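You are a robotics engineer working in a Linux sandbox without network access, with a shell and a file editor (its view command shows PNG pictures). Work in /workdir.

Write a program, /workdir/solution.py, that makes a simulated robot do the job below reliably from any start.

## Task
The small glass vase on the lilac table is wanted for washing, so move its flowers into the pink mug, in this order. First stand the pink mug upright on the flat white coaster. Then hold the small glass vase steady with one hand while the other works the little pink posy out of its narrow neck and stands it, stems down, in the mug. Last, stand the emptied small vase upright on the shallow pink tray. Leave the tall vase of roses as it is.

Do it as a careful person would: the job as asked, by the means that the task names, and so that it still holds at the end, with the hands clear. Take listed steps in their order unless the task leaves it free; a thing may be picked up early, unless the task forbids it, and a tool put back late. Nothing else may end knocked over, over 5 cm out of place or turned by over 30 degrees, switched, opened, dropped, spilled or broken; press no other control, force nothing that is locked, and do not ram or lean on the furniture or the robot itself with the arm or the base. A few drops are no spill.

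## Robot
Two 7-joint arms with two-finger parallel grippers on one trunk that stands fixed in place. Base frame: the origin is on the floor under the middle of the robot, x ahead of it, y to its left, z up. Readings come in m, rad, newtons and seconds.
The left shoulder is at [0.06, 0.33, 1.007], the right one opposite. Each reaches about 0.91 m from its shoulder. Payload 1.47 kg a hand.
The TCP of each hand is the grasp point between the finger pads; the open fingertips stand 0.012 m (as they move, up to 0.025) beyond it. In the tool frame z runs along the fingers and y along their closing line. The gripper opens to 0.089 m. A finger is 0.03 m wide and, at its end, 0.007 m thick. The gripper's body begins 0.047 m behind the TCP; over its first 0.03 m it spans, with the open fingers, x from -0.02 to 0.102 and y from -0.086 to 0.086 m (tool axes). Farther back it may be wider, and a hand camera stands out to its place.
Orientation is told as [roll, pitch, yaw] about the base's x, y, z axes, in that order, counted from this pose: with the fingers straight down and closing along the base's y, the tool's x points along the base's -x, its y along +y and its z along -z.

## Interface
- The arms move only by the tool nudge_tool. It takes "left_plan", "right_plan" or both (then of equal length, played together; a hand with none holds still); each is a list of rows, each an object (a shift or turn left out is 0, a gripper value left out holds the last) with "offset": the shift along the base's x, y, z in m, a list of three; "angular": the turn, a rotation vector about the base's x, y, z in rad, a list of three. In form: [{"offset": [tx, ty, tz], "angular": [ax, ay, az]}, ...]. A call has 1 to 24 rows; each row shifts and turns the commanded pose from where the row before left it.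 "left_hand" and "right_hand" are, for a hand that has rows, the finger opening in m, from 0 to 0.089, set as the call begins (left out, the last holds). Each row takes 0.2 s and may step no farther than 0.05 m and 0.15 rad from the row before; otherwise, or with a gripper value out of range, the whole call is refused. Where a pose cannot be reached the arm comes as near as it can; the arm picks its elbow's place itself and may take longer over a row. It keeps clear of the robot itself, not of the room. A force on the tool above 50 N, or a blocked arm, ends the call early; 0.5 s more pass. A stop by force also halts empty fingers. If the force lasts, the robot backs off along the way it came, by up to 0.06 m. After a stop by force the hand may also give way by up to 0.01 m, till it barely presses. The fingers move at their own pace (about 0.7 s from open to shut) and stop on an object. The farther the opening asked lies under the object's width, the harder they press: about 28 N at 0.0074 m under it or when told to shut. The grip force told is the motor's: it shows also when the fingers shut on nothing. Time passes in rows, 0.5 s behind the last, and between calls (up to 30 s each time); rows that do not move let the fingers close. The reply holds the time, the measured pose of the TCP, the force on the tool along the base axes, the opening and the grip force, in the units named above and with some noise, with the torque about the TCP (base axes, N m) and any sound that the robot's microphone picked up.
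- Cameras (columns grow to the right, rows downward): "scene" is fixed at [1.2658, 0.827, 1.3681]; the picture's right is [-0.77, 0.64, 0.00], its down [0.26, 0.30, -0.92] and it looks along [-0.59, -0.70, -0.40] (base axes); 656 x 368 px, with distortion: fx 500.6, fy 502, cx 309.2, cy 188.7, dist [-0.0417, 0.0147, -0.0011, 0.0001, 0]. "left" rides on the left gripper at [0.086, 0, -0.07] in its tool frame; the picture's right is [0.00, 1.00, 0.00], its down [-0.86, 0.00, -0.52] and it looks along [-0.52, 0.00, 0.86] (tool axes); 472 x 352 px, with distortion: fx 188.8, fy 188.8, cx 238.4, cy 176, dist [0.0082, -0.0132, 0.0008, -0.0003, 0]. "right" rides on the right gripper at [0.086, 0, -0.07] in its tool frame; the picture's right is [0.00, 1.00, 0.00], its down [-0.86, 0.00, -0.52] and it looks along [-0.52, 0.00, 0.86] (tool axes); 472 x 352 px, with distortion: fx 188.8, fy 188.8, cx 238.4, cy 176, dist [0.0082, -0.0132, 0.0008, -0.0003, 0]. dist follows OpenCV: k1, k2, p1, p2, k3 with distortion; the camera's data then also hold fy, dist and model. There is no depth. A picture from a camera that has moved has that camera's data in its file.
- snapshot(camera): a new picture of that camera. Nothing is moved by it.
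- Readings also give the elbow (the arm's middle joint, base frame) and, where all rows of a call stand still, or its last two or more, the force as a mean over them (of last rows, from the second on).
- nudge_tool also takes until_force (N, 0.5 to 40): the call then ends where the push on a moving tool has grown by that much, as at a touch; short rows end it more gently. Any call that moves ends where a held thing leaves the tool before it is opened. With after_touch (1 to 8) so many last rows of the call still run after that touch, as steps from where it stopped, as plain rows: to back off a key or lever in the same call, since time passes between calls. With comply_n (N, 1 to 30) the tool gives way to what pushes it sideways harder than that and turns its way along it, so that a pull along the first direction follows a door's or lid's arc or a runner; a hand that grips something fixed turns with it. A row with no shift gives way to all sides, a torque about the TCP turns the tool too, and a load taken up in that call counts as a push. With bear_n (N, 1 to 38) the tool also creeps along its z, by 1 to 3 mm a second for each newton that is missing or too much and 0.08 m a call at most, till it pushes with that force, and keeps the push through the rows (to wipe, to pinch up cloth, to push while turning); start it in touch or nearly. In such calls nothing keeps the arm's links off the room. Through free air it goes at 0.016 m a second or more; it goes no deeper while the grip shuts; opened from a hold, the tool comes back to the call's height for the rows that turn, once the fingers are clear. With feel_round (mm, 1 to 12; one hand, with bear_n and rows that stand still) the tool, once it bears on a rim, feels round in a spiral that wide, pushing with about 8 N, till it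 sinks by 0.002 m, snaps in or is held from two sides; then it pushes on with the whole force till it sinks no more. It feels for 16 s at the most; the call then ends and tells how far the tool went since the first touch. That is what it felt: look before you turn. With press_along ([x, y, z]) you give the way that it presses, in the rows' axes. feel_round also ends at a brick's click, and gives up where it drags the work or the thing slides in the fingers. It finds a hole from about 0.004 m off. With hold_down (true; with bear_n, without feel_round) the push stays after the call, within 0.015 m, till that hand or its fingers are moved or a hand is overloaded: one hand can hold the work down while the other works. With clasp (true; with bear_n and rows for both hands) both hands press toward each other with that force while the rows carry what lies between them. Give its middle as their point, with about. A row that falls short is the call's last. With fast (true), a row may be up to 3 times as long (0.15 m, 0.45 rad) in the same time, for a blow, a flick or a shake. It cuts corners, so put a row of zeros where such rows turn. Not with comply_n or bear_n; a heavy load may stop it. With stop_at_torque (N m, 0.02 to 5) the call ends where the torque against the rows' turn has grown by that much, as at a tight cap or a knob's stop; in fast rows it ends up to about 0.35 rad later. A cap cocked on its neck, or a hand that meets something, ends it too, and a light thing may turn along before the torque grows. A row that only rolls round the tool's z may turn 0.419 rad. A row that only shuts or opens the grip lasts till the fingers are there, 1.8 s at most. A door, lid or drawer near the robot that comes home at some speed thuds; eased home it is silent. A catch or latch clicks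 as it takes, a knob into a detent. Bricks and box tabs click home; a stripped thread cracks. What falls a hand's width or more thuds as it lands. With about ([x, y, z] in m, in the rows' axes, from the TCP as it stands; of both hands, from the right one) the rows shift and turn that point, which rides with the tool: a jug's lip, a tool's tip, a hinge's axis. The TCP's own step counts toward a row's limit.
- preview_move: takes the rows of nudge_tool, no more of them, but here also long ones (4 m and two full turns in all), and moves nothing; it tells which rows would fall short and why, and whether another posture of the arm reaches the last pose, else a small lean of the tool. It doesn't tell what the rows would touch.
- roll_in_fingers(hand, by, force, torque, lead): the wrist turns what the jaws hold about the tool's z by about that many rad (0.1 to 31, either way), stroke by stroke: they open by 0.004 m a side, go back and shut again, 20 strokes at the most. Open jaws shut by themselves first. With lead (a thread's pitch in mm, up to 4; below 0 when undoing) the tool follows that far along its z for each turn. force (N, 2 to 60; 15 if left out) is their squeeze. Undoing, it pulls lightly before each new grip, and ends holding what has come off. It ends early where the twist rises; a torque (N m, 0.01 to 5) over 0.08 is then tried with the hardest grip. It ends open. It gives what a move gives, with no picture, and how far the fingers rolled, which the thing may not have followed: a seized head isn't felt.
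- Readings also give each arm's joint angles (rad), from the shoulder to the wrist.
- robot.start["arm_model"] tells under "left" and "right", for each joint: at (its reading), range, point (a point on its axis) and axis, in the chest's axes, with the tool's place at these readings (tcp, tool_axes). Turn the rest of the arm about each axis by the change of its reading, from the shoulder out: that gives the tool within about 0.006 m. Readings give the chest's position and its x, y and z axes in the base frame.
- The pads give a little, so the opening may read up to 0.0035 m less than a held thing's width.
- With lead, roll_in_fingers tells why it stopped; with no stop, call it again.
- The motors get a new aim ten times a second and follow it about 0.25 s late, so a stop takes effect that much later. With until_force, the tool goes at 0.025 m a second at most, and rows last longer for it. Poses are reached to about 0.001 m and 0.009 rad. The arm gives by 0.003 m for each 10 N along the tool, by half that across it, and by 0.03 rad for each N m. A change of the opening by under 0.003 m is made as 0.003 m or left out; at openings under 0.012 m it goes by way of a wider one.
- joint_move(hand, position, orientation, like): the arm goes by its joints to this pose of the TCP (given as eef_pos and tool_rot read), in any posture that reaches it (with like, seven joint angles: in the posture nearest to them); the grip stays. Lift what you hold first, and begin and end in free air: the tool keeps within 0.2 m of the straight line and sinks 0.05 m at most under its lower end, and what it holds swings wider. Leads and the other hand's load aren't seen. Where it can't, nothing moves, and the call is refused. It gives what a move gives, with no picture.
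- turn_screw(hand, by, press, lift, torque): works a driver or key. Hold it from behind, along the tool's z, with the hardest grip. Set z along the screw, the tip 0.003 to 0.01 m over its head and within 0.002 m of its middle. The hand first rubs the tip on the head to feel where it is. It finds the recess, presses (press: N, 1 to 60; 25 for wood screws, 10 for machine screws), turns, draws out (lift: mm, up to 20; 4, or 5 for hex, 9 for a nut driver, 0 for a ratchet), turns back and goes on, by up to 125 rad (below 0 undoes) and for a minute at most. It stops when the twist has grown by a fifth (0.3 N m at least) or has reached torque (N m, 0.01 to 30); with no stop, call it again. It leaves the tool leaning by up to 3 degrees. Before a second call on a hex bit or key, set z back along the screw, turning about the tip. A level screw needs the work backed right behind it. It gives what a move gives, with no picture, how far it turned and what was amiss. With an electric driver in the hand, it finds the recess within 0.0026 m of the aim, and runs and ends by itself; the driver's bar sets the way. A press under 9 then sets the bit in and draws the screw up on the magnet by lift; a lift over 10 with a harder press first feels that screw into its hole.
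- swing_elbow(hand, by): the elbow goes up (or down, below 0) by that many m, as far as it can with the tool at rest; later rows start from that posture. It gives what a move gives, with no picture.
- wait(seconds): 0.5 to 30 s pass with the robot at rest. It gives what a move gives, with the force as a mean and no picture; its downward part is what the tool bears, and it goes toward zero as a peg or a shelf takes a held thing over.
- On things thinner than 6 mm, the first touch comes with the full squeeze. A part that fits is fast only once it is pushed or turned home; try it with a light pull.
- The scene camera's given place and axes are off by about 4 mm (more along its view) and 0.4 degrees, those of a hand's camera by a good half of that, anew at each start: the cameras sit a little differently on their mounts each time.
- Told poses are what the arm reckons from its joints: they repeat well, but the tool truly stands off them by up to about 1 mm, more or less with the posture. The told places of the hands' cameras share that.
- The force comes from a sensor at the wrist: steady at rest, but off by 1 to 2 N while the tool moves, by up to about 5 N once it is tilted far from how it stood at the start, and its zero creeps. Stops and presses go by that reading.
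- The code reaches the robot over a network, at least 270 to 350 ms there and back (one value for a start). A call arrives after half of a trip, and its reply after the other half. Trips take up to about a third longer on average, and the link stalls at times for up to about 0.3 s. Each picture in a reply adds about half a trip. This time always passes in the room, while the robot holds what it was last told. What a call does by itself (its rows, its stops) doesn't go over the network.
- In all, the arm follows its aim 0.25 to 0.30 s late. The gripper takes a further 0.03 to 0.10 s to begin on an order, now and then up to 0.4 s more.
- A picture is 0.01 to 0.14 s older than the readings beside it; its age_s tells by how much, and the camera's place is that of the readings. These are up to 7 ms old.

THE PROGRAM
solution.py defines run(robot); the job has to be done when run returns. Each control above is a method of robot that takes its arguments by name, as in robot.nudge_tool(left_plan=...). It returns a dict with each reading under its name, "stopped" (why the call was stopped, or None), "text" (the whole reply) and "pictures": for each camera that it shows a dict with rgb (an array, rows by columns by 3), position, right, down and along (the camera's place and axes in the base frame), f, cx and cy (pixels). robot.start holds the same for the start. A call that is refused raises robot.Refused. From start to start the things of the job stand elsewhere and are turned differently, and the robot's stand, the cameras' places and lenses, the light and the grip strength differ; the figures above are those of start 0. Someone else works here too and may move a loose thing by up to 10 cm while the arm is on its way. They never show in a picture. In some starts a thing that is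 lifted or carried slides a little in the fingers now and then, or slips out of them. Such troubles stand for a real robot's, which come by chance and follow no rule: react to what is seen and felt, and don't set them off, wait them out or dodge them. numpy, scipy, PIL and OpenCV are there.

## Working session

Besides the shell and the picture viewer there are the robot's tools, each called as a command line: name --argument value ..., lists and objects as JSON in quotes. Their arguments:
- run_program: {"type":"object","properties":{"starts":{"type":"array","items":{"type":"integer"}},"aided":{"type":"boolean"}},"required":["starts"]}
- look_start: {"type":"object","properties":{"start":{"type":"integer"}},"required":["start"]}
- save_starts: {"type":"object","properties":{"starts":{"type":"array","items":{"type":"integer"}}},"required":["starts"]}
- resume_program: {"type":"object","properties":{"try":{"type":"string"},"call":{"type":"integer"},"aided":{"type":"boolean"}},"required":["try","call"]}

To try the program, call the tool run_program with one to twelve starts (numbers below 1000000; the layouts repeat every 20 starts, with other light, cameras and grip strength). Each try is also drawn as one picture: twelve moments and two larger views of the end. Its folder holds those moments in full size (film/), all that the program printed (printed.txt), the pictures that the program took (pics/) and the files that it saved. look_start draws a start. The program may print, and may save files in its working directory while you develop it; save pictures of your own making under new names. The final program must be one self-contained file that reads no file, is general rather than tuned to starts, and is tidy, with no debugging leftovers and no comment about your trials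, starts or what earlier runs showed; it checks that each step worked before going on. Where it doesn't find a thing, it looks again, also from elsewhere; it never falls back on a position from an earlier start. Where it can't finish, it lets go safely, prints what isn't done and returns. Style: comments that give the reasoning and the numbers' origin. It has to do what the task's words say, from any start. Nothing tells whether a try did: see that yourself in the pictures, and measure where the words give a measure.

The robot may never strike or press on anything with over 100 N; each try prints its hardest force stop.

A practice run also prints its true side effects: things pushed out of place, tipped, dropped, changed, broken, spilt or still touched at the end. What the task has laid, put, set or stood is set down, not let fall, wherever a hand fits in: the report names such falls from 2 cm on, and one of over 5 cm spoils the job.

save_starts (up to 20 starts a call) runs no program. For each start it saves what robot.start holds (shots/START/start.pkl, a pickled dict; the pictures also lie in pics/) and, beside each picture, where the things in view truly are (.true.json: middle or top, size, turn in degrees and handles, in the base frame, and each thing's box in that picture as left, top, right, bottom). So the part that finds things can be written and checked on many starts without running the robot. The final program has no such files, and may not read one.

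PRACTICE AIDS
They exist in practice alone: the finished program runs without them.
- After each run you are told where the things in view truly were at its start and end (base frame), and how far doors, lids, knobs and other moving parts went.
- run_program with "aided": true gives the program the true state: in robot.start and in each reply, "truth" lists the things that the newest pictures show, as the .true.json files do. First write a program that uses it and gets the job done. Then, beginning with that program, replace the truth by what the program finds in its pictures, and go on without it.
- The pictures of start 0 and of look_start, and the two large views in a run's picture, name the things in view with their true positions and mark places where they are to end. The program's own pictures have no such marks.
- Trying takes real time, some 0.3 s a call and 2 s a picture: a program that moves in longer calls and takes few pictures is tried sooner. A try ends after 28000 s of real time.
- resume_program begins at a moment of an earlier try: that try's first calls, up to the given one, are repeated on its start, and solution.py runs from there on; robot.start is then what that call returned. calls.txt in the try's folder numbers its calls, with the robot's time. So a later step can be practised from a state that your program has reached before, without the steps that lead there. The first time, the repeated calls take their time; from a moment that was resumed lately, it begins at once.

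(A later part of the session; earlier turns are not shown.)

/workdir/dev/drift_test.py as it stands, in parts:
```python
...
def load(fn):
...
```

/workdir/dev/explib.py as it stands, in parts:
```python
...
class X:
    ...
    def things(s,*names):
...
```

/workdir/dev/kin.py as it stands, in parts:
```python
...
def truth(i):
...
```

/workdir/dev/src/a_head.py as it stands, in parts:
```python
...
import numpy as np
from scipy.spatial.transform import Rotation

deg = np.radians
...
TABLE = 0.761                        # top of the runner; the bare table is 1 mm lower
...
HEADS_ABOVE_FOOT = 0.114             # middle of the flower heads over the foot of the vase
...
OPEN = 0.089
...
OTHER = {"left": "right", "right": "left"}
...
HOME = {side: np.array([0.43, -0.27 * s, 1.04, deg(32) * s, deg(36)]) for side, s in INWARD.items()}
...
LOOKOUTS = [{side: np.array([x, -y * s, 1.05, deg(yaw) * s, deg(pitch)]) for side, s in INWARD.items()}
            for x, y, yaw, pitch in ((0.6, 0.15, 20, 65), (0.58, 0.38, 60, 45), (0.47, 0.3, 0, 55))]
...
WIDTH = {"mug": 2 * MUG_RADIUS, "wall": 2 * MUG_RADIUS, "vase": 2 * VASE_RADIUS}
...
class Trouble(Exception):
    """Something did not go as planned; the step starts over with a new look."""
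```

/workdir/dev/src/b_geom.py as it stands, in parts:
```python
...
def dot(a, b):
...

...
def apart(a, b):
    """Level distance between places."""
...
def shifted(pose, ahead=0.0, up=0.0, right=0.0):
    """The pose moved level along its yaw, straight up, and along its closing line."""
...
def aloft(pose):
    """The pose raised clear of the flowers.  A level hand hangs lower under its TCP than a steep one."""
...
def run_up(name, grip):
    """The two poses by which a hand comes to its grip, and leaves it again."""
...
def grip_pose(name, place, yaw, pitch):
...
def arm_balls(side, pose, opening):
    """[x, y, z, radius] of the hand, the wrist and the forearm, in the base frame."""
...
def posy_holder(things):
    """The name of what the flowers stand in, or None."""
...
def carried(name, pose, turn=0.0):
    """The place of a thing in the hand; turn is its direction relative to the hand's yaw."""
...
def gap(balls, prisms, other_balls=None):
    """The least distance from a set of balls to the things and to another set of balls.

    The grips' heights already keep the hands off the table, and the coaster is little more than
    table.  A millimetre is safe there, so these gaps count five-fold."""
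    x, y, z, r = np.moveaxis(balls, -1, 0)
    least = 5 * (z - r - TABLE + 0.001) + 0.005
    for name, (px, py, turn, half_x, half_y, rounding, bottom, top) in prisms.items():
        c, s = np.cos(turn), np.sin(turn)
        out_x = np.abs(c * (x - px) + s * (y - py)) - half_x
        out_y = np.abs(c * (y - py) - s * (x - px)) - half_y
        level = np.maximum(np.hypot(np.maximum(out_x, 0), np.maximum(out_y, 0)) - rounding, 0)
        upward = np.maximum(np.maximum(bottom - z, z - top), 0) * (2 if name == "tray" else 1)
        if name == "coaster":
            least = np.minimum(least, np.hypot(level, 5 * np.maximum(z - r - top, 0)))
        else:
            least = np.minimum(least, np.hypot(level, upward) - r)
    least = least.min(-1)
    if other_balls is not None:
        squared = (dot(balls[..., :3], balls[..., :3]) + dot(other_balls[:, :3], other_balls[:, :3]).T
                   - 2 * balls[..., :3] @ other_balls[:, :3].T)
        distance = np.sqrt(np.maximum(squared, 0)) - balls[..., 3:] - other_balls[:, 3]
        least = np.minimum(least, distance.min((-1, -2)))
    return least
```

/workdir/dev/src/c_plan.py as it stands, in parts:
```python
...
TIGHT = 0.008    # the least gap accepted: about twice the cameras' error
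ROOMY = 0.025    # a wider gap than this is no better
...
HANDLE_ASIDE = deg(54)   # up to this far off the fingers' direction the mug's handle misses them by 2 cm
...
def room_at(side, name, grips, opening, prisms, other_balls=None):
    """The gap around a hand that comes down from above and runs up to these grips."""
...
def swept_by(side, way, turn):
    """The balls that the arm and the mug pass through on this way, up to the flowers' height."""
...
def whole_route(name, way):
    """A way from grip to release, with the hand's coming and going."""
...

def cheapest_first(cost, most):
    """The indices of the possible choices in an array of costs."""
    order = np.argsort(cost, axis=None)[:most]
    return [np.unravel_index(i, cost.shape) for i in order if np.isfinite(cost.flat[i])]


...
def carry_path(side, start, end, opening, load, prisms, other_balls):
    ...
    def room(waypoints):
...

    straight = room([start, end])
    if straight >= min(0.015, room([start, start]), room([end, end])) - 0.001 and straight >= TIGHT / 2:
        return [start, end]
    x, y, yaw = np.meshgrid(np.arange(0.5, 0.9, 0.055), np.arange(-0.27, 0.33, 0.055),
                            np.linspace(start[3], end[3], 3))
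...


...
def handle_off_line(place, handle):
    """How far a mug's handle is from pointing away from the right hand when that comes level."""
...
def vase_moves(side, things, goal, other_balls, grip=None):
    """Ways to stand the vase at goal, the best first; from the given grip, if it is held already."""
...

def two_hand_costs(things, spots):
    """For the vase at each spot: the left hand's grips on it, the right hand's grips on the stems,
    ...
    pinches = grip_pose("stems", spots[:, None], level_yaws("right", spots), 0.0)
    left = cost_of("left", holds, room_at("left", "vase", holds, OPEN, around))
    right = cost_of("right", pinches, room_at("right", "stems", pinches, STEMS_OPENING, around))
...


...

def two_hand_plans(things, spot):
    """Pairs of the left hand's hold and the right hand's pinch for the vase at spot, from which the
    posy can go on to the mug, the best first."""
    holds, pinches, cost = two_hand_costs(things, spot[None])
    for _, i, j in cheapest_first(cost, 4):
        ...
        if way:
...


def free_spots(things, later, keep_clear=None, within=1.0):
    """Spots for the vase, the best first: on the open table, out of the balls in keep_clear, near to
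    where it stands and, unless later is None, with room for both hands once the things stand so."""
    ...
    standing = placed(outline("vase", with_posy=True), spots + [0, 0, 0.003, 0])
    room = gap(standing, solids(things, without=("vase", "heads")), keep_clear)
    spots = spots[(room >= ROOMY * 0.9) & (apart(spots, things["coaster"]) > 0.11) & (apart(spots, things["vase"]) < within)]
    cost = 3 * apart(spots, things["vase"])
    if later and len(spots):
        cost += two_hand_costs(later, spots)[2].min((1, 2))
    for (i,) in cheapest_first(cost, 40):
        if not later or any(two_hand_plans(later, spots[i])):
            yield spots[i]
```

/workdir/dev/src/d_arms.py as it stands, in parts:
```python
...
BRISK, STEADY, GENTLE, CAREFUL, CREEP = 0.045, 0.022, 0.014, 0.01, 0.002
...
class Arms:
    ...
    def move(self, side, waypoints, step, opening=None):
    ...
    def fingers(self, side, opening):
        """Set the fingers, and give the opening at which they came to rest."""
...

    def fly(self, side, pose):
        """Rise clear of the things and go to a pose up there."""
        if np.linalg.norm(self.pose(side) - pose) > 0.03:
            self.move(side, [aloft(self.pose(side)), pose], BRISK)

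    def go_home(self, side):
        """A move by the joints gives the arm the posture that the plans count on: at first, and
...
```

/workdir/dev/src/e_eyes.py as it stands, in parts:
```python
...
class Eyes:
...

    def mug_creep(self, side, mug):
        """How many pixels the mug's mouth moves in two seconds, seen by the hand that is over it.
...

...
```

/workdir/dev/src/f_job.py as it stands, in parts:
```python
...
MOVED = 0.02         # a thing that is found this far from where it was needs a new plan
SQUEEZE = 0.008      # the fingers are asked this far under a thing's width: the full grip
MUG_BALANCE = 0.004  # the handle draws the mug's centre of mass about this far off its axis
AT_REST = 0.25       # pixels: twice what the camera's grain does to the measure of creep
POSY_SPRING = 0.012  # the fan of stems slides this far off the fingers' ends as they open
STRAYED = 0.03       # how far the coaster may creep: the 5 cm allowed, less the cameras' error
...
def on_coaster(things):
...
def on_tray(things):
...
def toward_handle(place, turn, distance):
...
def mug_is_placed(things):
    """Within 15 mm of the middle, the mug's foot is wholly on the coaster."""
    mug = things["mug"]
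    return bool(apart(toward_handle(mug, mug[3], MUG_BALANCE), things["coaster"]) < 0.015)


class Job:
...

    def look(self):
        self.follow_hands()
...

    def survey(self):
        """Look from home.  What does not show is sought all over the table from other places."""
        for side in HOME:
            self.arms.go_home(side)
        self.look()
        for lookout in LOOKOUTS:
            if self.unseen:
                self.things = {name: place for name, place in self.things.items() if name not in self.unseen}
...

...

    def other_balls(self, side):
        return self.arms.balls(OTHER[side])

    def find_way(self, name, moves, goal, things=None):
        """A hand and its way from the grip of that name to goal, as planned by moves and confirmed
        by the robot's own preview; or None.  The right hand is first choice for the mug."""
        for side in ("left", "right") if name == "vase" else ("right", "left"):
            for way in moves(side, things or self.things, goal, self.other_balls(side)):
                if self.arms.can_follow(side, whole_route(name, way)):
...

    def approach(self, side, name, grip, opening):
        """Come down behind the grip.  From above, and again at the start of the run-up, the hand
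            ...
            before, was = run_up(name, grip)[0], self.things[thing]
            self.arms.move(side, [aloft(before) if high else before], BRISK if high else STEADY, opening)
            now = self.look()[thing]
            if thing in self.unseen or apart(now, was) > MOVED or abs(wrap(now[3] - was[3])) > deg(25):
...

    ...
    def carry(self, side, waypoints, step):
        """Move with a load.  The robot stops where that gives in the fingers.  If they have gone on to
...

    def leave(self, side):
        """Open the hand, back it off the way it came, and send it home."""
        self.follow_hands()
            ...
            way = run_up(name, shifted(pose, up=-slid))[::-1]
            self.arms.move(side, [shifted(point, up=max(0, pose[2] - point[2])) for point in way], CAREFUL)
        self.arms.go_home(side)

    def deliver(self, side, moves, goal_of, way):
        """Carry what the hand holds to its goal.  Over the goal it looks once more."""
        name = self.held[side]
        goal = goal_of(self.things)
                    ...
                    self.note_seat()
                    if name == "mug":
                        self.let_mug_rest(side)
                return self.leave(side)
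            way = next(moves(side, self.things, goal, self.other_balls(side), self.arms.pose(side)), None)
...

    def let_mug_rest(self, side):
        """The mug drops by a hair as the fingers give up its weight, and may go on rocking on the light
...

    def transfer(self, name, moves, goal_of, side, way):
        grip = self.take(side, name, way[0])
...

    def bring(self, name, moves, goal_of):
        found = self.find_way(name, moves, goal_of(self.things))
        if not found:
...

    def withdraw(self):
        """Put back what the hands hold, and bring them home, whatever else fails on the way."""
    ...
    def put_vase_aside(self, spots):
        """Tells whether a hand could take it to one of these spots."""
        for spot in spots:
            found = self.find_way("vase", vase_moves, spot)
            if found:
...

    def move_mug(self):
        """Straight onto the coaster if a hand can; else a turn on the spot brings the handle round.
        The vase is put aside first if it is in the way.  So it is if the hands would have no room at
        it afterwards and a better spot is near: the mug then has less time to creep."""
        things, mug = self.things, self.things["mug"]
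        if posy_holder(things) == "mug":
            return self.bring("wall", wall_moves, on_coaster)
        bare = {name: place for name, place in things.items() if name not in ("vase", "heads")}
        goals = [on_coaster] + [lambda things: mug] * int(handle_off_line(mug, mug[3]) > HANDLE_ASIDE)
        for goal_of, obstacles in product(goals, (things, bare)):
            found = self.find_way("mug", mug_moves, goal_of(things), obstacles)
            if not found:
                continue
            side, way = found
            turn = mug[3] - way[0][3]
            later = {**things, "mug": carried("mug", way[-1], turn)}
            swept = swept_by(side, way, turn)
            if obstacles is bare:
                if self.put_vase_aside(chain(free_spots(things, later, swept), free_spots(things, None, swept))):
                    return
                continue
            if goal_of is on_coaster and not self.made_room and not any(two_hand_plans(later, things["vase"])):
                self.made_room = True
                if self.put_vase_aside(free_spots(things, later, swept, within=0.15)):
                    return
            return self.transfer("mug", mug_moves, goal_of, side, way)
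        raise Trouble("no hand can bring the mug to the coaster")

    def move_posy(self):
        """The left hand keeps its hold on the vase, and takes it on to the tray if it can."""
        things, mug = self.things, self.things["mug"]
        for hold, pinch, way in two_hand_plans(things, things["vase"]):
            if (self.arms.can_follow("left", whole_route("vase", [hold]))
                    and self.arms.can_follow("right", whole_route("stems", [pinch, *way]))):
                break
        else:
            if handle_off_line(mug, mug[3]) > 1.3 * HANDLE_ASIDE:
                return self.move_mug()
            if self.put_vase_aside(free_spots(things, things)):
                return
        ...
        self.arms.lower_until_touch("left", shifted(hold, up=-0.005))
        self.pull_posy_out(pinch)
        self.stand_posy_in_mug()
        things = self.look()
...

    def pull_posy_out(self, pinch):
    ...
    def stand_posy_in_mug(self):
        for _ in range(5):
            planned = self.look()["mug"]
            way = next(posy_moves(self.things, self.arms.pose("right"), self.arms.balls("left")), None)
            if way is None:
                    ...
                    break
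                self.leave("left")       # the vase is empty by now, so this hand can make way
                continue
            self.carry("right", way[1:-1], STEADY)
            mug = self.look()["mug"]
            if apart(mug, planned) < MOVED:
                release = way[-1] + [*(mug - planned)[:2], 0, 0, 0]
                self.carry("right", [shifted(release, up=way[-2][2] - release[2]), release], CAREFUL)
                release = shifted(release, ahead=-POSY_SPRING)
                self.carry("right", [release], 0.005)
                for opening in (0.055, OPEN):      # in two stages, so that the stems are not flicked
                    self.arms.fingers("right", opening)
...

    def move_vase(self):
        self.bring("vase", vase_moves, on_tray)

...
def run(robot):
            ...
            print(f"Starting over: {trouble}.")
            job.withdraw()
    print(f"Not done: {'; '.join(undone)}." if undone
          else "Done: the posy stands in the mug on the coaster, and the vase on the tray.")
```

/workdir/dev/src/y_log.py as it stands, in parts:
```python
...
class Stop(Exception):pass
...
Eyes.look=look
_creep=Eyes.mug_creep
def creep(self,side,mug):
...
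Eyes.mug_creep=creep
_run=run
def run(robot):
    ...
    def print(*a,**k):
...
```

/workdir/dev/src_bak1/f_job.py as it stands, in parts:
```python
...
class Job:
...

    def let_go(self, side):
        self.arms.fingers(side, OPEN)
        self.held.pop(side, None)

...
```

View /workdir/runs/033_start70/film.png

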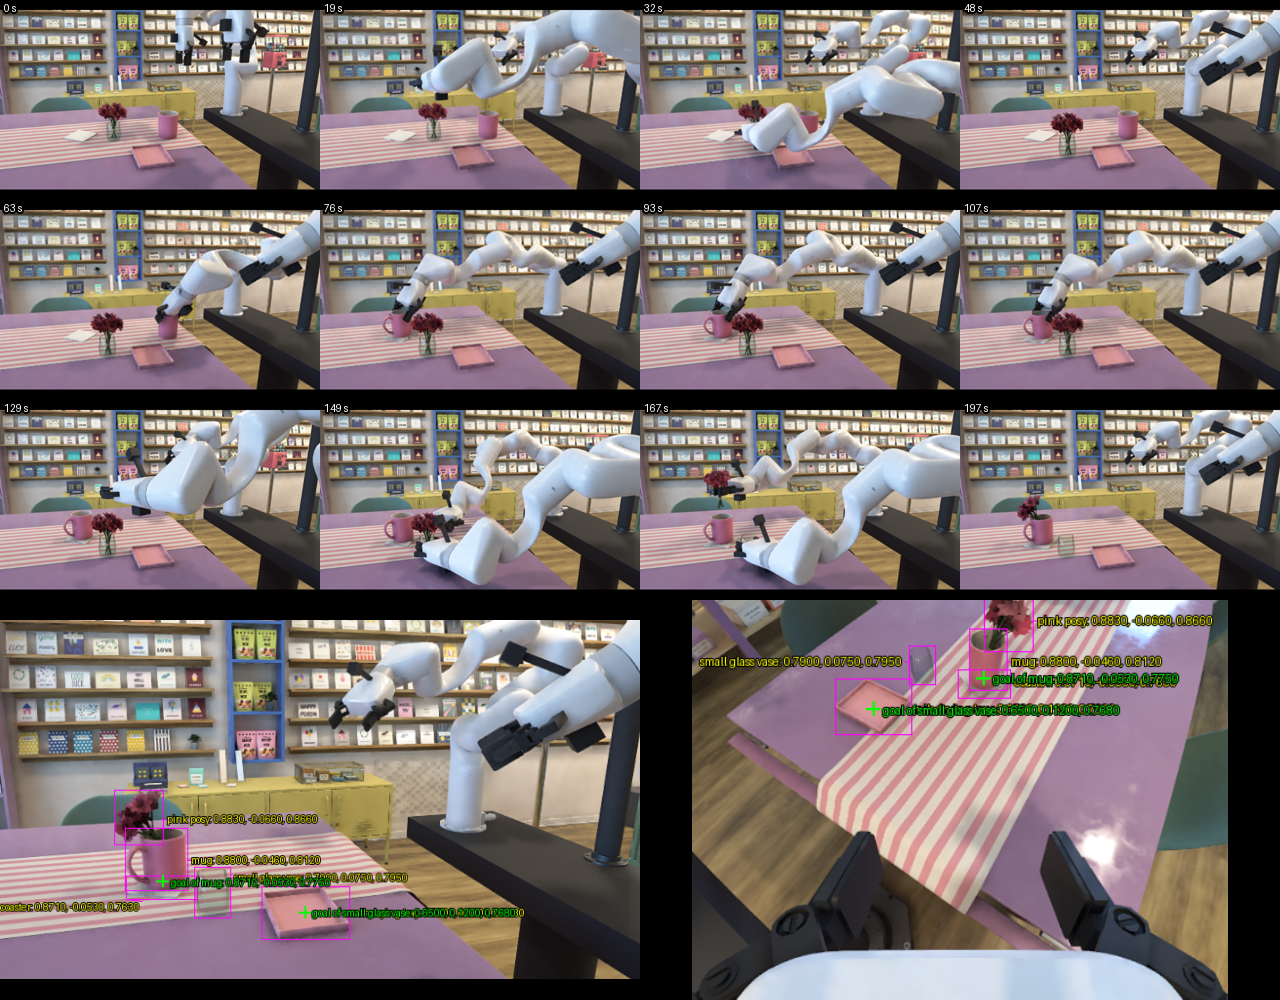

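```bash
cd /workdir/dev; cp -r src src_bak2; python - <<'EOF'
def sub(fn,*pairs):
    s=open(fn).read()
    for a,b in pairs:
        assert s.count(a)==1,(fn,a,s.count(a));s=s.replace(a,b)
    open(fn,'w').write(s)
import re
s=open('src/e_eyes.py').read();i=s.index('    def mug_creep');j=s.index('    def look(self');open('src/e_eyes.py','w').write(s[:i]+s[j:])
s=open('src/y_log.py').read();i=s.index('_creep=Eyes');j=s.index('_run=run');open('src/y_log.py','w').write(s[:i]+s[j:])
s=open('src/f_job.py').read();i=s.index('    def let_mug_rest');j=s.index('    def transfer(');open('src/f_job.py','w').write(s[:i]+'''    def steady_mug(self):
        """A free mug may rock on the light coaster, so that the two creep over the cloth until the posy
        is in.  To keep that time short, the hand stays until the other one has the vase.  It lets go
        and grips anew, so that the coaster bears all the weight and the mug won't drop by a hair later."""
        for opening in (OPEN, WIDTH["mug"] - SQUEEZE):
            self.arms.fingers("right", opening)
        self.way_back["right"] = []

'''+s[j:])
sub('src/d_arms.py',('''    def fly(self, side, pose):''','''    def fly(self, side, pose, opening=None):'''),
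 ('self.move(side, [aloft(self.pose(side)), pose], BRISK)','self.move(side, [aloft(self.pose(side)), pose], BRISK, opening)'))
sub('src/c_plan.py',
 ('def two_hand_costs(things, spots):','def two_hand_costs(things, spots, right_balls):'),
 ('room_at("left", "vase", holds, OPEN, around))','room_at("left", "vase", holds, OPEN, around, right_balls))'),
 ('def two_hand_plans(things, spot):','def two_hand_plans(things, spot, right_balls):'),
 ('''posy can go on to the mug, the best first."""''','''posy can go on to the mug, the best first.  right_balls is where the right arm is until then."""'''),
 ('two_hand_costs(things, spot[None])','two_hand_costs(things, spot[None], right_balls)'),
 ('def free_spots(things, later, keep_clear=None, within=1.0):','def free_spots(things, later, right_balls, within=1.0):'),
 ('out of the balls in keep_clear, near to','out of the right arm\'s way, near to'),
 ('"heads")), keep_clear)','"heads")), right_balls)'),
 ('two_hand_costs(later, spots)','two_hand_costs(later, spots, at_mug)'),
 ('two_hand_plans(later, spots[i])','two_hand_plans(later, spots[i], at_mug)'),
 ('def free_spots(things, later, right_balls, within=1.0):','def free_spots(things, right_balls, later=None, at_mug=None, within=1.0):'),
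 ('def cheapest_first','''def backing_off(pose):
    """The right hand's way up from the mug."""
    before, near = run_up("mug", pose)
    return [near, before, aloft(before)]


def steadying_balls(pose):
    """The balls of the right arm while it holds the mug at this pose, and as it backs off."""
    return arm_balls("right", np.array([pose, *backing_off(pose)]), OPEN).reshape(-1, 4)


def cheapest_first'''))
sub('src/f_job.py',
 ('''MUG_BALANCE = 0.004  # the handle draws the mug's centre of mass about this far off its axis
AT_REST = 0.25       # pixels: twice what the camera's grain does to the measure of creep
''','''MUG_BALANCE = 0.011  # the mug is set this far off the coaster's middle, to make up for its handle
'''),
 ('''                    if name == "mug":
                        self.let_mug_rest(side)
''','''                    if (side, name) == ("right", "mug"):
                        return self.steady_mug()
'''),
 ('toward_handle(mug, mug[3], MUG_BALANCE), things','toward_handle(mug, mug[3], MUG_BALANCE * 0.7), things'),
 ('''        for side in HOME:
            self.arms.go_home(side)
        self.look()
''','''        free = [side for side in HOME if side not in self.held]
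        for side in free:
            self.arms.go_home(side)
        self.look()
'''),
 ('''                for side in HOME:
                    self.arms.fly(side, lookout[side])
                self.look()
        for side in HOME:
''','''                for side in free:
                    self.arms.fly(side, lookout[side])
                self.look()
        for side in free:
'''),
 ('''        for lookout in LOOKOUTS:
            if self.unseen:''','''        for lookout in LOOKOUTS:
            if self.unseen and not self.held:'''),
 ('''    def other_balls(self, side):
        return self.arms.balls(OTHER[side])
''','''    def other_balls(self, side):
        if self.held.get(OTHER[side]) == "mug":
            return steadying_balls(self.arms.pose("right"))
        return self.arms.balls(OTHER[side])
'''),
 ('''        for side in ("left", "right") if name == "vase" else ("right", "left"):
''','''        sides = ("left", "right") if name == "vase" else ("right", "left")
        for side in (side for side in sides if side not in self.held):
'''),
 ('''            self.arms.move(side, [aloft(before) if high else before], BRISK if high else STEADY, opening)
''','''            if high:
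                self.arms.fly(side, aloft(before), opening)
                if name == "stems":      # the other hand has the vase, so one look will do
                    continue
            else:
                self.arms.move(side, [before], STEADY, opening)
'''),
 ('''    def leave(self, side):
        """Open the hand, back it off the way it came, and send it home."""''','''    def let_go(self, side):
        """Open the hand and back it off the way it came."""'''),
 ('''for point in way], CAREFUL)
        self.arms.go_home(side)
''','''for point in way], CAREFUL)

    def leave(self, side):
        self.let_go(side)
        self.arms.go_home(side)
'''),
 ('''            swept = swept_by(side, way, turn)
''','''            swept = swept_by(side, way, turn)
            at_mug = steadying_balls(way[-1]) if side == "right" else None
'''),
 ('chain(free_spots(things, later, swept), free_spots(things, None, swept))','chain(free_spots(things, swept, later, at_mug), free_spots(things, swept))'),
 ('''not self.made_room and not any(two_hand_plans(later, things["vase"])):''','''not self.made_room and not any(two_hand_plans(later, things["vase"], at_mug)):'''),
 ('free_spots(things, later, swept, within=0.15)','free_spots(things, swept, later, at_mug, within=0.15)'),
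 ('''        for hold, pinch, way in two_hand_plans(things, things["vase"]):
            if (self.arms.can_follow("left", whole_route("vase", [hold]))
                    and self.arms.can_follow("right", whole_route("stems", [pinch, *way]))):
''','''        right_balls = self.other_balls("left")
        leaving = backing_off(self.arms.pose("right"))[1:] if "right" in self.held else []
        for hold, pinch, way in two_hand_plans(things, things["vase"], right_balls):
            if (self.arms.can_follow("left", whole_route("vase", [hold]))
                    and self.arms.can_follow("right", leaving + whole_route("stems", [pinch, *way]))):
'''),
 ('''            if handle_off_line(mug, mug[3]) > 1.3 * HANDLE_ASIDE:
                return self.move_mug()
            if self.put_vase_aside(free_spots(things, things)):''','''            if not leaving and handle_off_line(mug, mug[3]) > 1.3 * HANDLE_ASIDE:
                return self.move_mug()
            if self.put_vase_aside(free_spots(things, right_balls, things, right_balls)):'''),
 ('''        self.pull_posy_out(pinch)
''','''        self.let_go("right")
        self.pull_posy_out(pinch)
'''),
 ('''        for _ in range(5):
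            planned = self.look()["mug"]
''','''        for _ in range(5):
            planned = self.things["mug"]
'''),
 ('''                self.leave("left")       # the vase is empty by now, so this hand can make way
''','''                self.leave("left")       # the vase is empty by now, so this hand can make way
                self.look()
'''),
 ('''            if apart(mug, planned) < MOVED:
                release = way[-1] + [*(mug - planned)[:2], 0, 0, 0]
                self.carry("right", [shifted(release, up=way[-2][2] - release[2]), release], CAREFUL)
                release = shifted(release, ahead=-POSY_SPRING)
                self.carry("right", [release], 0.005)
''','''            if apart(mug, planned) < MOVED:
                # If the mug is creeping, it goes on for a third of the time since the look before.
                over = way[-1] + [*(mug - planned)[:2] * 4 / 3, 0, 0, 0]
                release = shifted(over, ahead=-POSY_SPRING)
                self.carry("right", [shifted(over, up=way[-2][2] - over[2]), shifted(over, up=0.025), release], CAREFUL)
'''),
 ('''    print(f"Not done''','''    job.withdraw()
    print(f"Not done'''))
EOF
cat > plantest.py <<'EOF'
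"""dry run of the job's planning with a fake robot"""
import sys,time
from kin import truth
exec(''.join(open(f'/workdir/dev/src/{n}.py').read() for n in ['a_head','b_geom','c_plan','d_arms','f_job']))
def world(i):
    th=truth(i);T={}
    t=th['mug'];a=deg(t['yaw']);T['mug']=np.array([t['centre'][0]-.019*np.cos(a),t['centre'][1]-.019*np.sin(a),TABLE,a])
    for n,k in (('coaster','coaster'),('tray','nib drying tray'),('vase','small glass vase')):
        T[n]=np.array([*th[k]['centre'][:2],TABLE,deg(th[k]['yaw']) if n!='vase' else 0])
    T['heads']=T['vase']+[0,0,HEADS_ABOVE_FOOT,0];return T
def f(p):return '(%.2f %.2f y%d p%d)'%(p[0],p[1],np.degrees(p[3]),round(np.degrees(p[4])))
class FA:
    def __init__(s):s.p=dict(HOME)
    def can_follow(s,*a):return True
    def pose(s,side):return s.p[side]
    def balls(s,side):return arm_balls(side,s.p[side],OPEN)
class Done(Exception):pass
class Dry(Job):
    def __init__(s,T,room):s.things=T;s.arms=FA();s.out='';s.made_room=room;s.held={};s.stacked=False
    def transfer(s,name,moves,goal_of,side,way):
        T=s.things;s.out+=f'{side[0]}:{name}{f(way[-1])} '
        if name=='mug':
            T['mug']=carried('mug',way[-1],T['mug'][3]-way[0][3])
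            if goal_of is on_coaster:
                T['mug'][:2]=toward_handle(T['mug'],T['mug'][3],-MUG_BALANCE)[:2]
                if side=='right':s.held={'right':'mug'};s.arms.p['right']=grip_pose('mug',T['mug'],*way[-1][3:])
        else:T['vase']=carried('vase',way[-1])*[1,1,1,0];T['heads']=T['vase']+[0,0,HEADS_ABOVE_FOOT,0]
    def take(s,side,name,hold):
        T=s.things;h,p,w=next(two_hand_plans(T,T['vase'],s.other_balls('left')));s.out+='%s L%d R%d in%d '%('STEADY' if s.held else 'free',*np.degrees([h[3],p[3],w[-1][3]]))
        s.held={};s.arms.p=dict(HOME);T['heads']=T['mug']+[0,0,0.115,0]
        w=next(vase_moves('left',T,on_tray(T),s.arms.balls('right'),h),None);s.out+='NO TRAY' if w is None else 'tray%d/%d'%(np.degrees(w[-1][3]),len(w))
        if w is None:s.out+=' anew:%s'%((s.find_way('vase',vase_moves,on_tray(T)) or ['NO'])[0])
        T['vase']=on_tray(T);g=T['mug'];T['mug']=g+[.02,-.03,0,0];T['heads']=T['mug']+[0,0,0.115,0];T['coaster']=T['coaster']+[.02,-.03,0,0]
        s.out+=' slide:%s'%((s.find_way('wall',wall_moves,g) or 'NO')[0]);raise Done
def sim(T,room=False):
    j=Dry(T,room)
    for k in range(7):
        try:j.move_posy() if mug_is_placed(T) else j.move_mug()
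        except Done:break
        except Trouble as t:j.out+='TROUBLE '+str(t)[:22]+' ';j.held={};j.arms.p=dict(HOME)
    return j.out
def one(a):
    t=time.time();r=sim(world(a[0]),a[1]);return '%d %s %.0fs'%(a[0],r,time.time()-t)
if __name__=='__main__':
    from multiprocessing import Pool
    for room in(False,True):print('\n'.join(Pool(2).map(one,[(i,room) for i in range(20)])),'\n')
EOF
export OMP_NUM_THREADS=1 OPENBLAS_NUM_THREADS=1; python plantest.py
```

```text
0 r:vase(0.80 -0.11 y46 p14) l:mug(0.61 -0.14 y0 p55) free L-48 R66 in43 tray-28/4 slide:right 1s
1 r:mug(0.71 -0.29 y54 p55) STEADY L-83 R45 in32 tray-83/4 slide:right 0s
2 l:vase(0.58 0.16 y-47 p14) r:mug(0.87 0.02 y43 p30) STEADY L-47 R71 in36 tray-24/4 slide:right 1s
3 r:mug(0.82 -0.06 y49 p55) STEADY L-86 R32 in48 tray-24/4 slide:right 1s
4 l:vase(0.60 0.04 y-58 p14) r:mug(0.78 -0.11 y37 p55) STEADY L-58 R61 in45 tray-84/4 slide:right 1s
5 r:mug(0.71 -0.18 y42 p55) STEADY L-86 R47 in41 tray-24/4 slide:right 0s
6 l:vase(0.63 0.06 y-44 p14) r:mug(0.75 -0.07 y40 p55) STEADY L-49 R67 in49 tray-24/4 slide:right 1s
7 r:mug(0.71 -0.18 y32 p55) STEADY L-86 R47 in41 tray-24/4 slide:right 0s
8 l:vase(0.76 0.19 y-81 p14) r:mug(0.67 -0.09 y41 p75) STEADY L-81 R39 in49 tray-24/4 slide:right 1s
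9 r:mug(0.81 -0.07 y69 p30) TROUBLE there is no spot where l:vase(0.68 0.03 y-40 p14) free L-50 R63 in48 tray-24/4 slide:right 136s
10 l:vase(0.78 0.09 y-73 p14) r:mug(0.87 -0.13 y34 p50) STEADY L-68 R58 in43 tray-83/4 slide:right 1s
11 l:vase(0.75 0.16 y-48 p14) r:mug(0.88 -0.12 y34 p35) STEADY L-63 R53 in43 tray-83/4 slide:right 1s
12 l:vase(0.80 0.03 y-51 p14) r:mug(0.64 -0.01 y49 p55) STEADY L-61 R64 in58 tray-24/4 slide:right 1s
13 r:mug(0.71 -0.13 y37 p60) STEADY L-83 R45 in45 tray-24/4 slide:right 0s
14 l:vase(0.76 0.16 y-83 p14) l:mug(0.80 -0.07 y-18 p45) free L-83 R53 in33 tray-24/4 slide:right 1s
15 l:vase(0.81 0.09 y-77 p14) r:mug(0.84 -0.11 y45 p50) STEADY L-77 R47 in44 tray-28/4 slide:right 1s
16 l:vase(0.83 0.01 y-67 p14) r:mug(0.70 -0.28 y34 p55) STEADY L-67 R42 in33 tray-82/4 slide:right 1s
17 l:vase(0.76 0.14 y-85 p14) r:mug(0.83 -0.08 y18 p65) STEADY L-80 R62 in46 tray-24/4 slide:right 2s
18 l:vase(0.63 0.08 y-37 p14) r:mug(0.78 -0.07 y40 p55) STEADY L-47 R69 in48 tray-24/4 slide:right 1s
19 l:vase(0.76 0.16 y-83 p14) r:mug(0.70 -0.08 y81 p55) STEADY L-83 R43 in50 tray-24/4 slide:right 1s 
Still running in the background as job /tmp/bash_jobs.1000/bdb53370dfdd (pid 7980).
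```

```bash
cd /workdir/dev; kill -- -$(cat /tmp/bash_jobs.1000/bdb53370dfdd/pid); cat > ed.py <<'EOF'
def sub(fn,*pairs):
    s=open(fn).read()
    for a,b in pairs:
        assert s.count(a)==1,(fn,a,s.count(a));s=s.replace(a,b)
    open(fn,'w').write(s)
def between(fn,a,b,new):
    s=open(fn).read();i=s.index(a);j=s.index(b,i);open(fn,'w').write(s[:i]+new+s[j:])
EOF
python - <<'EOF'
from ed import *
between('src/f_job.py','    def find_way(','    def approach(','''    def find_way(self, name, moves, goal, sides=("right", "left"), things=None):
        """The first of these hands that is free and has a way from the grip of that name to goal, as
        planned by moves and confirmed by the robot's own preview, and that way; or None."""
        for side in (side for side in sides if side not in self.held):
            for way in moves(side, things or self.things, goal, self.other_balls(side)):
                if self.arms.can_follow(side, whole_route(name, way)):
                    return side, way
        return None

''')
between('src/f_job.py','    def move_mug(','    def move_posy(','''    def move_mug(self):
        """The right hand brings the mug, after a turn on the spot if it cannot get behind the handle; the
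        left is the last resort.  The vase is put aside first if it is in the way, or if the hands
        would have no room at it afterwards."""
        things, mug = self.things, self.things["mug"]
        if posy_holder(things) == "mug":
            return self.bring("wall", wall_moves, on_coaster)
        bare = {name: place for name, place in things.items() if name not in ("vase", "heads")}
        turn_first = [(lambda things: mug, ("right", "left"))] * int(handle_off_line(mug, mug[3]) > HANDLE_ASIDE)
        for (goal_of, sides), obstacles in product([(on_coaster, ["right"]), *turn_first, (on_coaster, ["left"])],
                                                   (things, bare)):
            found = self.find_way("mug", mug_moves, goal_of(things), sides, obstacles)
            if not found:
                continue
            side, way = found
            turn = mug[3] - way[0][3]
            swept = swept_by(side, way, turn)
            later = goal_of is on_coaster and {**things, "mug": carried("mug", way[-1], turn)}
            at_mug = steadying_balls(way[-1]) if side == "right" else None
            if obstacles is bare:
                if self.put_vase_aside(chain(free_spots(things, swept, later, at_mug), free_spots(things, swept))):
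                    return
                continue
            if later and not self.made_room and not any(two_hand_plans(later, things["vase"], at_mug)):
                self.made_room = True
                if self.put_vase_aside(free_spots(things, swept, later, at_mug)):
                    return
            return self.transfer("mug", mug_moves, goal_of, side, way)
        raise Trouble("no hand can bring the mug to the coaster")

''')
sub('src/f_job.py',('self.find_way("vase", vase_moves, spot)','self.find_way("vase", vase_moves, spot, ("left", "right"))'),
 ('''    def bring(self, name, moves, goal_of):
        found = self.find_way(name, moves, goal_of(self.things))''','''    def bring(self, name, moves, goal_of, sides):
        found = self.find_way(name, moves, goal_of(self.things), sides)'''),
 ('self.bring("wall", wall_moves, on_coaster)','self.bring("wall", wall_moves, on_coaster, ("right", "left"))'),
 ('self.bring("vase", vase_moves, on_tray)','self.bring("vase", vase_moves, on_tray, ("left", "right"))'))
sub('src/c_plan.py',(', at_mug=None, within=1.0)',', at_mug=None)'),(' & (apart(spots, things["vase"]) < within)]',']'),('cheapest_first(cost, 40)','cheapest_first(cost, 15)'))
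sub('plantest.py',("for room in(False,True)","for room in(False,)"),("s.find_way('vase',vase_moves,on_tray(T))","s.find_way('vase',vase_moves,on_tray(T),('left','right'))"))
EOF
export OMP_NUM_THREADS=1 OPENBLAS_NUM_THREADS=1; timeout 400 python plantest.py; python - <<'EOF'
import pickle,numpy as np
L=pickle.load(open('/workdir/runs/033_start73/looks.pkl','rb'));print(L[6].keys(),L[6]['expected']['tray'],L[6]['got']['tray'])
EOF
```

```text
dict_keys(['pics', 'readings', 'expected', 'in_hand', 'stacked', 'shifts', 'got', 'truth', 'where']) [0.65075199 0.27067102 0.761      1.56964171] [0.65834825 0.28400454 0.761      1.58925399]
```

```bash
cd /workdir/dev; pkill -f plantest.py; sleep 1; ps aux --sort=-%cpu | head -n 4 | cut -c1-150; export OMP_NUM_THREADS=1 OPENBLAS_NUM_THREADS=1; python - <<'EOF'
from ed import *
between('plantest.py',"if __name__","print('\\n'.join","""def timed(a):
    import signal
    def h(*_):raise TimeoutError
    signal.signal(signal.SIGALRM,h);signal.alarm(25)
    try:return one(a)
    except TimeoutError:return '%d TIMEOUT %s'%(a[0],J[0].out)
    finally:signal.alarm(0)
J=[None]
if __name__=='__main__':
    from multiprocessing import Pool
    for r in Pool(2).imap(timed,[(i,False) for i in range(20)]):print(r,flush=True)
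#""")
sub('plantest.py',('    j=Dry(T,room)\n','    j=J[0]=Dry(T,room)\n'))
EOF
timeout 300 python plantest.py
```

```text
USER       PID %CPU %MEM    VSZ   RSS TTY      STAT START   TIME COMMAND
root         1  0.3  0.3  65524 13636 ?        S<Ll Dec29   3:32 /process_api --firecracker-init --addr 0.0.0.0:2024 --max-ws-buffer-size 32768 --bloc
root      7974  0.2  0.0      0     0 ?        I    03:04   0:02 [kdamond.0]
0 l:mug(0.64 0.02 y42 p55) r:vase(0.80 -0.08 y47 p14) r:mug(0.61 -0.14 y58 p55) STEADY L-57 R62 in47 tray-28/4 slide:right 3s
1 r:mug(0.71 -0.29 y54 p55) STEADY L-83 R45 in32 tray-83/4 slide:right 0s
2 l:vase(0.58 0.16 y-47 p14) r:mug(0.87 0.02 y43 p30) STEADY L-47 R71 in36 tray-24/4 slide:right 2s
3 r:mug(0.82 -0.06 y49 p55) STEADY L-86 R32 in48 tray-24/4 slide:right 1s
4 l:vase(0.60 0.04 y-58 p14) r:mug(0.78 -0.11 y37 p55) STEADY L-58 R61 in45 tray-84/4 slide:right 3s
5 r:mug(0.71 -0.18 y42 p55) STEADY L-86 R47 in41 tray-24/4 slide:right 0s
6 l:vase(0.63 0.06 y-44 p14) r:mug(0.75 -0.07 y40 p55) STEADY L-49 R67 in49 tray-24/4 slide:right 2s
7 r:mug(0.71 -0.18 y32 p55) STEADY L-86 R47 in41 tray-24/4 slide:right 0s
8 l:vase(0.55 -0.19 y-55 p14) r:mug(0.67 -0.09 y41 p75) STEADY L-60 R53 in94 tray-24/5 slide:right 2s
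```

```bash
cd /workdir/dev; pkill -f plantest.py; export OMP_NUM_THREADS=1 OPENBLAS_NUM_THREADS=1; python - <<'EOF'
from ed import *
sub('src/c_plan.py',('def two_hand_costs(things, spots, right_balls):','def two_hand_costs(things, spots, right_balls=None):'),('two_hand_costs(later, spots, at_mug)','two_hand_costs(later, spots)'))
EOF
timeout 300 python plantest.py; python -c "
from plantest import *
for i in (0,8,9,14):print(i,{k:np.round(v[[0,1,3]],2).tolist() for k,v in world(i).items() if k!='heads'})"
```

```text
0 l:mug(0.64 0.02 y42 p55) r:vase(0.80 -0.08 y47 p14) r:mug(0.61 -0.14 y58 p55) STEADY L-57 R62 in47 tray-28/4 slide:right 2s
1 r:mug(0.71 -0.29 y54 p55) STEADY L-83 R45 in32 tray-83/4 slide:right 0s
2 l:vase(0.58 0.16 y-47 p14) r:mug(0.87 0.02 y43 p30) STEADY L-47 R71 in36 tray-24/4 slide:right 2s
3 r:mug(0.82 -0.06 y49 p55) STEADY L-86 R32 in48 tray-24/4 slide:right 1s
4 l:vase(0.60 0.04 y-58 p14) r:mug(0.78 -0.11 y37 p55) STEADY L-58 R61 in45 tray-84/4 slide:right 1s
5 r:mug(0.71 -0.18 y42 p55) STEADY L-86 R47 in41 tray-24/4 slide:right 0s
6 l:vase(0.63 0.06 y-44 p14) r:mug(0.75 -0.07 y40 p55) STEADY L-49 R67 in49 tray-24/4 slide:right 1s
7 r:mug(0.71 -0.18 y32 p55) STEADY L-86 R47 in41 tray-24/4 slide:right 0s
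8 l:vase(0.55 -0.19 y-55 p14) r:mug(0.67 -0.09 y41 p75) STEADY L-60 R53 in94 tray-24/5 slide:right 2s
0 {'mug': [0.64, 0.02, -2.08], 'coaster': [0.61, -0.14, -2.27], 'tray': [0.7, 0.17, -1.57], 'vase': [0.8, -0.01, 0.0]}
8 {'mug': [0.52, 0.13, -2.71], 'coaster': [0.67, -0.08, 1.55], 'tray': [0.65, 0.32, -1.57], 'vase': [0.75, 0.14, 0.0]}
9 {'mug': [0.48, 0.1, -1.19], 'coaster': [0.81, -0.07, 0.17], 'tray': [0.65, 0.22, -1.57], 'vase': [0.75, 0.04, 0.0]}
14 {'mug': [0.52, -0.03, -2.25], 'coaster': [0.8, -0.07, 1.82], 'tray': [0.65, 0.22, -1.57], 'vase': [0.75, 0.04, 0.0]}
```

```bash
cd /workdir/dev; pkill -f plantest.py; export OMP_NUM_THREADS=1 OPENBLAS_NUM_THREADS=1; ulimit -v 2500000; timeout 60 python -c "
import faulthandler;faulthandler.dump_traceback_later(30,exit=True)
from plantest import *
print(one((9,False)))" 2>&1 | tail -n 22 | cut -c1-160
```

```text
Timeout (0:00:30)!
Thread 0x00007f3a594cf780 (most recent call first):
  File "<string>", line 275 in gap
  File "<string>", line 359 in room
  File "<string>", line 368 in carry_path
  File "<string>", line 385 in low_carry
  File "<string>", line 440 in vase_moves
  File "<string>", line 774 in find_way
  File "<string>", line 913 in put_vase_aside
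  File "<string>", line 961 in move_posy
  File "/workdir/dev/plantest.py", line 38 in sim
  File "/workdir/dev/plantest.py", line 43 in one
  File "<string>", line 4 in <module>
```

```bash
cd /workdir/dev; export OMP_NUM_THREADS=1 OPENBLAS_NUM_THREADS=1; python - <<'EOF'
from ed import *
sub('src/b_geom.py',('''    least = least.min(-1)
    if other_balls is not None:
        squared = (dot(balls[..., :3], balls[..., :3]) + dot(other_balls[:, :3], other_balls[:, :3]).T
                   - 2 * balls[..., :3] @ other_balls[:, :3].T)
        distance = np.sqrt(np.maximum(squared, 0)) - balls[..., 3:] - other_balls[:, 3]
        least = np.minimum(least, distance.min((-1, -2)))
    return least
''','''    if other_balls is not None:
        for radius in np.unique(other_balls[:, 3]):
            tree = KDTree(other_balls[other_balls[:, 3] == radius, :3])
            distance = tree.query(balls[..., :3], distance_upper_bound=radius + r.max() + ROOMY)[0]
            least = np.minimum(least, distance - radius - r)
    return least.min(-1)
'''))
sub('src/a_head.py',('from scipy.spatial.transform','from scipy.spatial import KDTree\nfrom scipy.spatial.transform'))
sub('src/c_plan.py',('''    straight = room([start, end])
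    if straight >= min(0.015, room([start, start]), room([end, end])) - 0.001 and straight >= TIGHT / 2:
        return [start, end]
''','''    straight, ends = room([start, end]), min(room([start, start]), room([end, end]))
    if ends < TIGHT / 2:
        return None
    if straight >= max(TIGHT / 2, min(0.015, ends) - 0.001):
        return [start, end]
'''))
EOF
timeout 300 python plantest.py
```

```text
0 l:mug(0.64 0.02 y42 p55) r:vase(0.80 -0.08 y47 p14) r:mug(0.61 -0.14 y58 p55) STEADY L-57 R62 in47 tray-28/4 slide:right 2s
1 r:mug(0.71 -0.29 y54 p55) STEADY L-83 R45 in32 tray-83/4 slide:right 0s
2 l:vase(0.58 0.16 y-47 p14) r:mug(0.87 0.02 y43 p30) STEADY L-47 R71 in36 tray-24/4 slide:right 1s
3 r:mug(0.82 -0.06 y49 p55) STEADY L-86 R32 in48 tray-24/4 slide:right 1s
4 l:vase(0.60 0.04 y-58 p14) r:mug(0.78 -0.11 y37 p55) STEADY L-58 R61 in45 tray-84/4 slide:right 2s
5 r:mug(0.71 -0.18 y42 p55) STEADY L-86 R47 in41 tray-24/4 slide:right 0s
6 l:vase(0.63 0.06 y-44 p14) r:mug(0.75 -0.07 y40 p55) STEADY L-49 R67 in49 tray-24/4 slide:right 2s
7 r:mug(0.71 -0.18 y32 p55) STEADY L-86 R47 in41 tray-24/4 slide:right 0s
8 l:vase(0.55 -0.19 y-55 p14) r:mug(0.67 -0.09 y41 p75) STEADY L-60 R53 in94 tray-24/5 slide:right 3s
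9 r:mug(0.81 -0.07 y69 p30) TROUBLE there is no spot where l:vase(0.68 0.03 y-40 p14) free L-50 R63 in48 tray-24/4 slide:right 4s
10 l:vase(0.78 0.09 y-73 p14) r:mug(0.87 -0.13 y34 p50) STEADY L-68 R58 in43 tray-83/4 slide:right 1s
11 l:vase(0.75 0.16 y-48 p14) r:mug(0.88 -0.12 y34 p35) STEADY L-63 R53 in43 tray-83/4 slide:right 1s
12 l:vase(0.80 0.03 y-51 p14) r:mug(0.64 -0.01 y49 p55) STEADY L-61 R64 in58 tray-24/4 slide:right 1s
13 r:mug(0.71 -0.13 y37 p60) STEADY L-83 R45 in45 tray-24/4 slide:right 0s
14 l:mug(0.52 -0.03 y32 p55) r:mug(0.80 -0.07 y69 p45) TROUBLE there is no spot where l:vase(0.65 0.01 y-57 p14) free L-57 R57 in48 tray-24/4 slide:right 5s
15 l:vase(0.58 0.18 y-45 p14) r:mug(0.84 -0.11 y45 p50) STEADY L-45 R72 in44 tray-28/4 slide:right 2s
16 TIMEOUT 
17 l:vase(0.76 0.14 y-85 p14) r:mug(0.83 -0.08 y18 p65) STEADY L-80 R62 in46 tray-24/4 slide:right 1s
18 l:vase(0.63 0.08 y-37 p14) r:mug(0.78 -0.07 y40 p55) STEADY L-47 R69 in48 tray-24/4 slide:right 2s
19 l:vase(0.76 0.16 y-83 p14) r:mug(0.70 -0.08 y81 p55) STEADY L-83 R43 in50 tray-24/4 slide:right 1s
```

```bash
cd /workdir/dev; export OMP_NUM_THREADS=1 OPENBLAS_NUM_THREADS=1; cat > dbg.py <<'EOF'
from plantest import *
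import plantest
for i,pre in((9,0),(14,1),(8,0),(16,0)):
    T=world(i);j=Dry(T,False)
    if pre:j.move_mug()
    print('==',i,{k:np.round(v[[0,1,3]],2).tolist() for k,v in T.items() if k!='heads'})
    bare={k:v for k,v in T.items() if k not in('vase','heads')}
    for nm,ob in(('things',T),('bare',bare)):
        t=time.time();fw=j.find_way('mug',mug_moves,on_coaster(T),['right'],ob)
        print(nm,fw and [f(p) for p in fw[1]],'%.1fs'%(time.time()-t))
        if not fw:continue
        side,way=fw;turn=T['mug'][3]-way[0][3];swept=swept_by(side,way,turn);later={**T,'mug':carried('mug',way[-1],turn)};at=steadying_balls(way[-1])
        t=time.time();a=list(free_spots(T,swept));b=list(free_spots(T,swept,later,None));c=list(free_spots(T,swept,later,at))
        g=lambda L:' '.join('%.0f,%.0f'%(100*s[0],100*s[1]) for s in L[:9])
        print('  free',g(a),'\n  plan',g(b),'\n  with',g(c),'%.1fs'%(time.time()-t))
        t=time.time();print('  reach',[(j.find_way('vase',vase_moves,s,('left','right')) or '-')[0] for s in c[:5]],'%.1fs'%(time.time()-t))
EOF
timeout 300 python dbg.py
```

```text
== 9 {'mug': [0.48, 0.1, -1.19], 'coaster': [0.81, -0.07, 0.17], 'tray': [0.65, 0.22, -1.57], 'vase': [0.75, 0.04, 0.0]}
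things ['(0.48 0.10 y-14 p30)', '(0.48 0.10 y-14 p30)', '(0.72 -0.11 y69 p30)', '(0.81 -0.07 y69 p30)', '(0.81 -0.07 y69 p30)'] 1.4s
  free 76,7 74,7 79,7 76,10 74,10 79,10 81,7 81,10 76,12 
  plan 76,10 76,12 74,7 76,15 76,7 79,12 79,10 74,10 76,17 
  with 76,10 76,12 74,7 76,15 76,7 79,12 79,10 74,10 76,17 1.2s
  reach ['left', 'left', 'left', 'left', 'left'] 0.3s
bare ['(0.48 0.10 y-14 p60)', '(0.48 0.10 y-14 p60)', '(0.81 -0.07 y49 p60)', '(0.81 -0.07 y49 p60)'] 0.3s
  free 81,10 76,12 79,12 84,7 81,12 84,10 76,15 79,15 84,12 
  plan 76,12 76,15 61,-15 79,12 56,-13 59,-15 61,-18 56,-15 59,-18 
  with 76,12 76,15 61,-15 79,12 56,-13 59,-15 61,-18 56,-15 59,-18 1.4s
  reach ['left', 'left', 'left', 'left', 'left'] 0.3s
== 14 {'mug': [0.52, -0.03, 0.54], 'coaster': [0.8, -0.07, 1.82], 'tray': [0.65, 0.22, -1.57], 'vase': [0.75, 0.04, 0.0]}
things ['(0.52 -0.03 y63 p45)', '(0.52 -0.03 y63 p45)', '(0.72 -0.11 y63 p45)', '(0.80 -0.07 y69 p45)', '(0.80 -0.07 y69 p45)'] 1.2s
  free 76,7 74,7 79,7 71,7 76,10 74,10 79,10 81,7 81,10 
  plan 76,10 76,12 74,7 76,15 79,12 76,7 79,10 74,10 76,17 
  with 76,10 76,12 74,7 76,15 79,12 76,7 79,10 74,10 76,17 1.1s
  reach ['left', 'left', 'left', 'left', 'left'] 0.2s
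bare ['(0.52 -0.03 y53 p55)', '(0.52 -0.03 y53 p55)', '(0.80 -0.07 y59 p55)', '(0.80 -0.07 y59 p55)'] 0.3s
  free 76,10 74,10 79,10 81,10 76,12 79,12 81,12 84,10 76,15 
  plan 76,10 76,12 76,15 79,12 79,10 74,10 76,17 79,15 81,10 
  with 76,10 76,12 76,15 79,12 79,10 74,10 76,17 79,15 81,10 0.8s
  reach ['left', 'left', 'left', 'left', 'left'] 0.3s
== 8 {'mug': [0.52, 0.13, -2.71], 'coaster': [0.67, -0.08, 1.55], 'tray': [0.65, 0.32, -1.57], 'vase': [0.75, 0.14, 0.0]}
things ['(0.52 0.12 y155 p75)', '(0.52 0.12 y155 p75)', '(0.67 -0.09 y41 p75)', '(0.67 -0.09 y41 p75)'] 0.3s
  free 76,15 74,15 76,12 74,12 76,17 79,15 74,17 79,12 71,15 
  plan 56,-20 76,17 76,15 84,-8 84,-5 
  with 56,-20 76,17 76,15 84,-5 0.7s
  reach ['left', 'left', 'left', 'left'] 2.2s
bare ['(0.52 0.12 y155 p75)', '(0.52 0.12 y155 p75)', '(0.67 -0.09 y41 p75)', '(0.67 -0.09 y41 p75)'] 0.3s
  free 76,15 74,15 76,12 74,12 76,17 79,15 74,17 79,12 71,15 
  plan 56,-20 76,17 76,15 84,-8 84,-5 
  with 56,-20 76,17 76,15 84,-5 0.8s
  reach ['left', 'left', 'left', 'left'] 2.2s
== 16 {'mug': [0.64, -0.08, -0.99], 'coaster': [0.7, -0.28, -0.26], 'tray': [0.7, 0.12, -1.57], 'vase': [0.8, -0.06, 0.0]}
things ['(0.64 -0.07 y-46 p55)', '(0.64 -0.07 y-46 p55)', '(0.70 -0.28 y34 p55)', '(0.70 -0.28 y34 p55)'] 0.3s
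  free 81,-5 81,-8 81,-3 84,-5 79,-3 84,-8 81,-10 84,-3 84,-10 
  plan 59,12 59,15 56,12 59,17 56,15 56,17 59,20 66,25 56,20 
  with 59,12 59,15 56,12 59,17 56,15 56,17 59,20 66,25 56,20 1.4s
  reach ['-', '-', '-', '-', '-'] 39.4s
bare ['(0.64 -0.07 y-46 p55)', '(0.64 -0.07 y-46 p55)', '(0.70 -0.28 y34 p55)', '(0.70 -0.28 y34 p55)'] 0.3s
  free 81,-5 81,-8 81,-3 84,-5 79,-3 84,-8 81,-10 84,-3 84,-10 
  plan 59,12 59,15 56,12 59,17 56,15 56,17 59,20 66,25 56,20 
  with 59,12 59,15 56,12 59,17 56,15 56,17 59,20 66,25 56,20 1.5s
  reach ['-', '-', '-', '-', '-'] 39.2s
```

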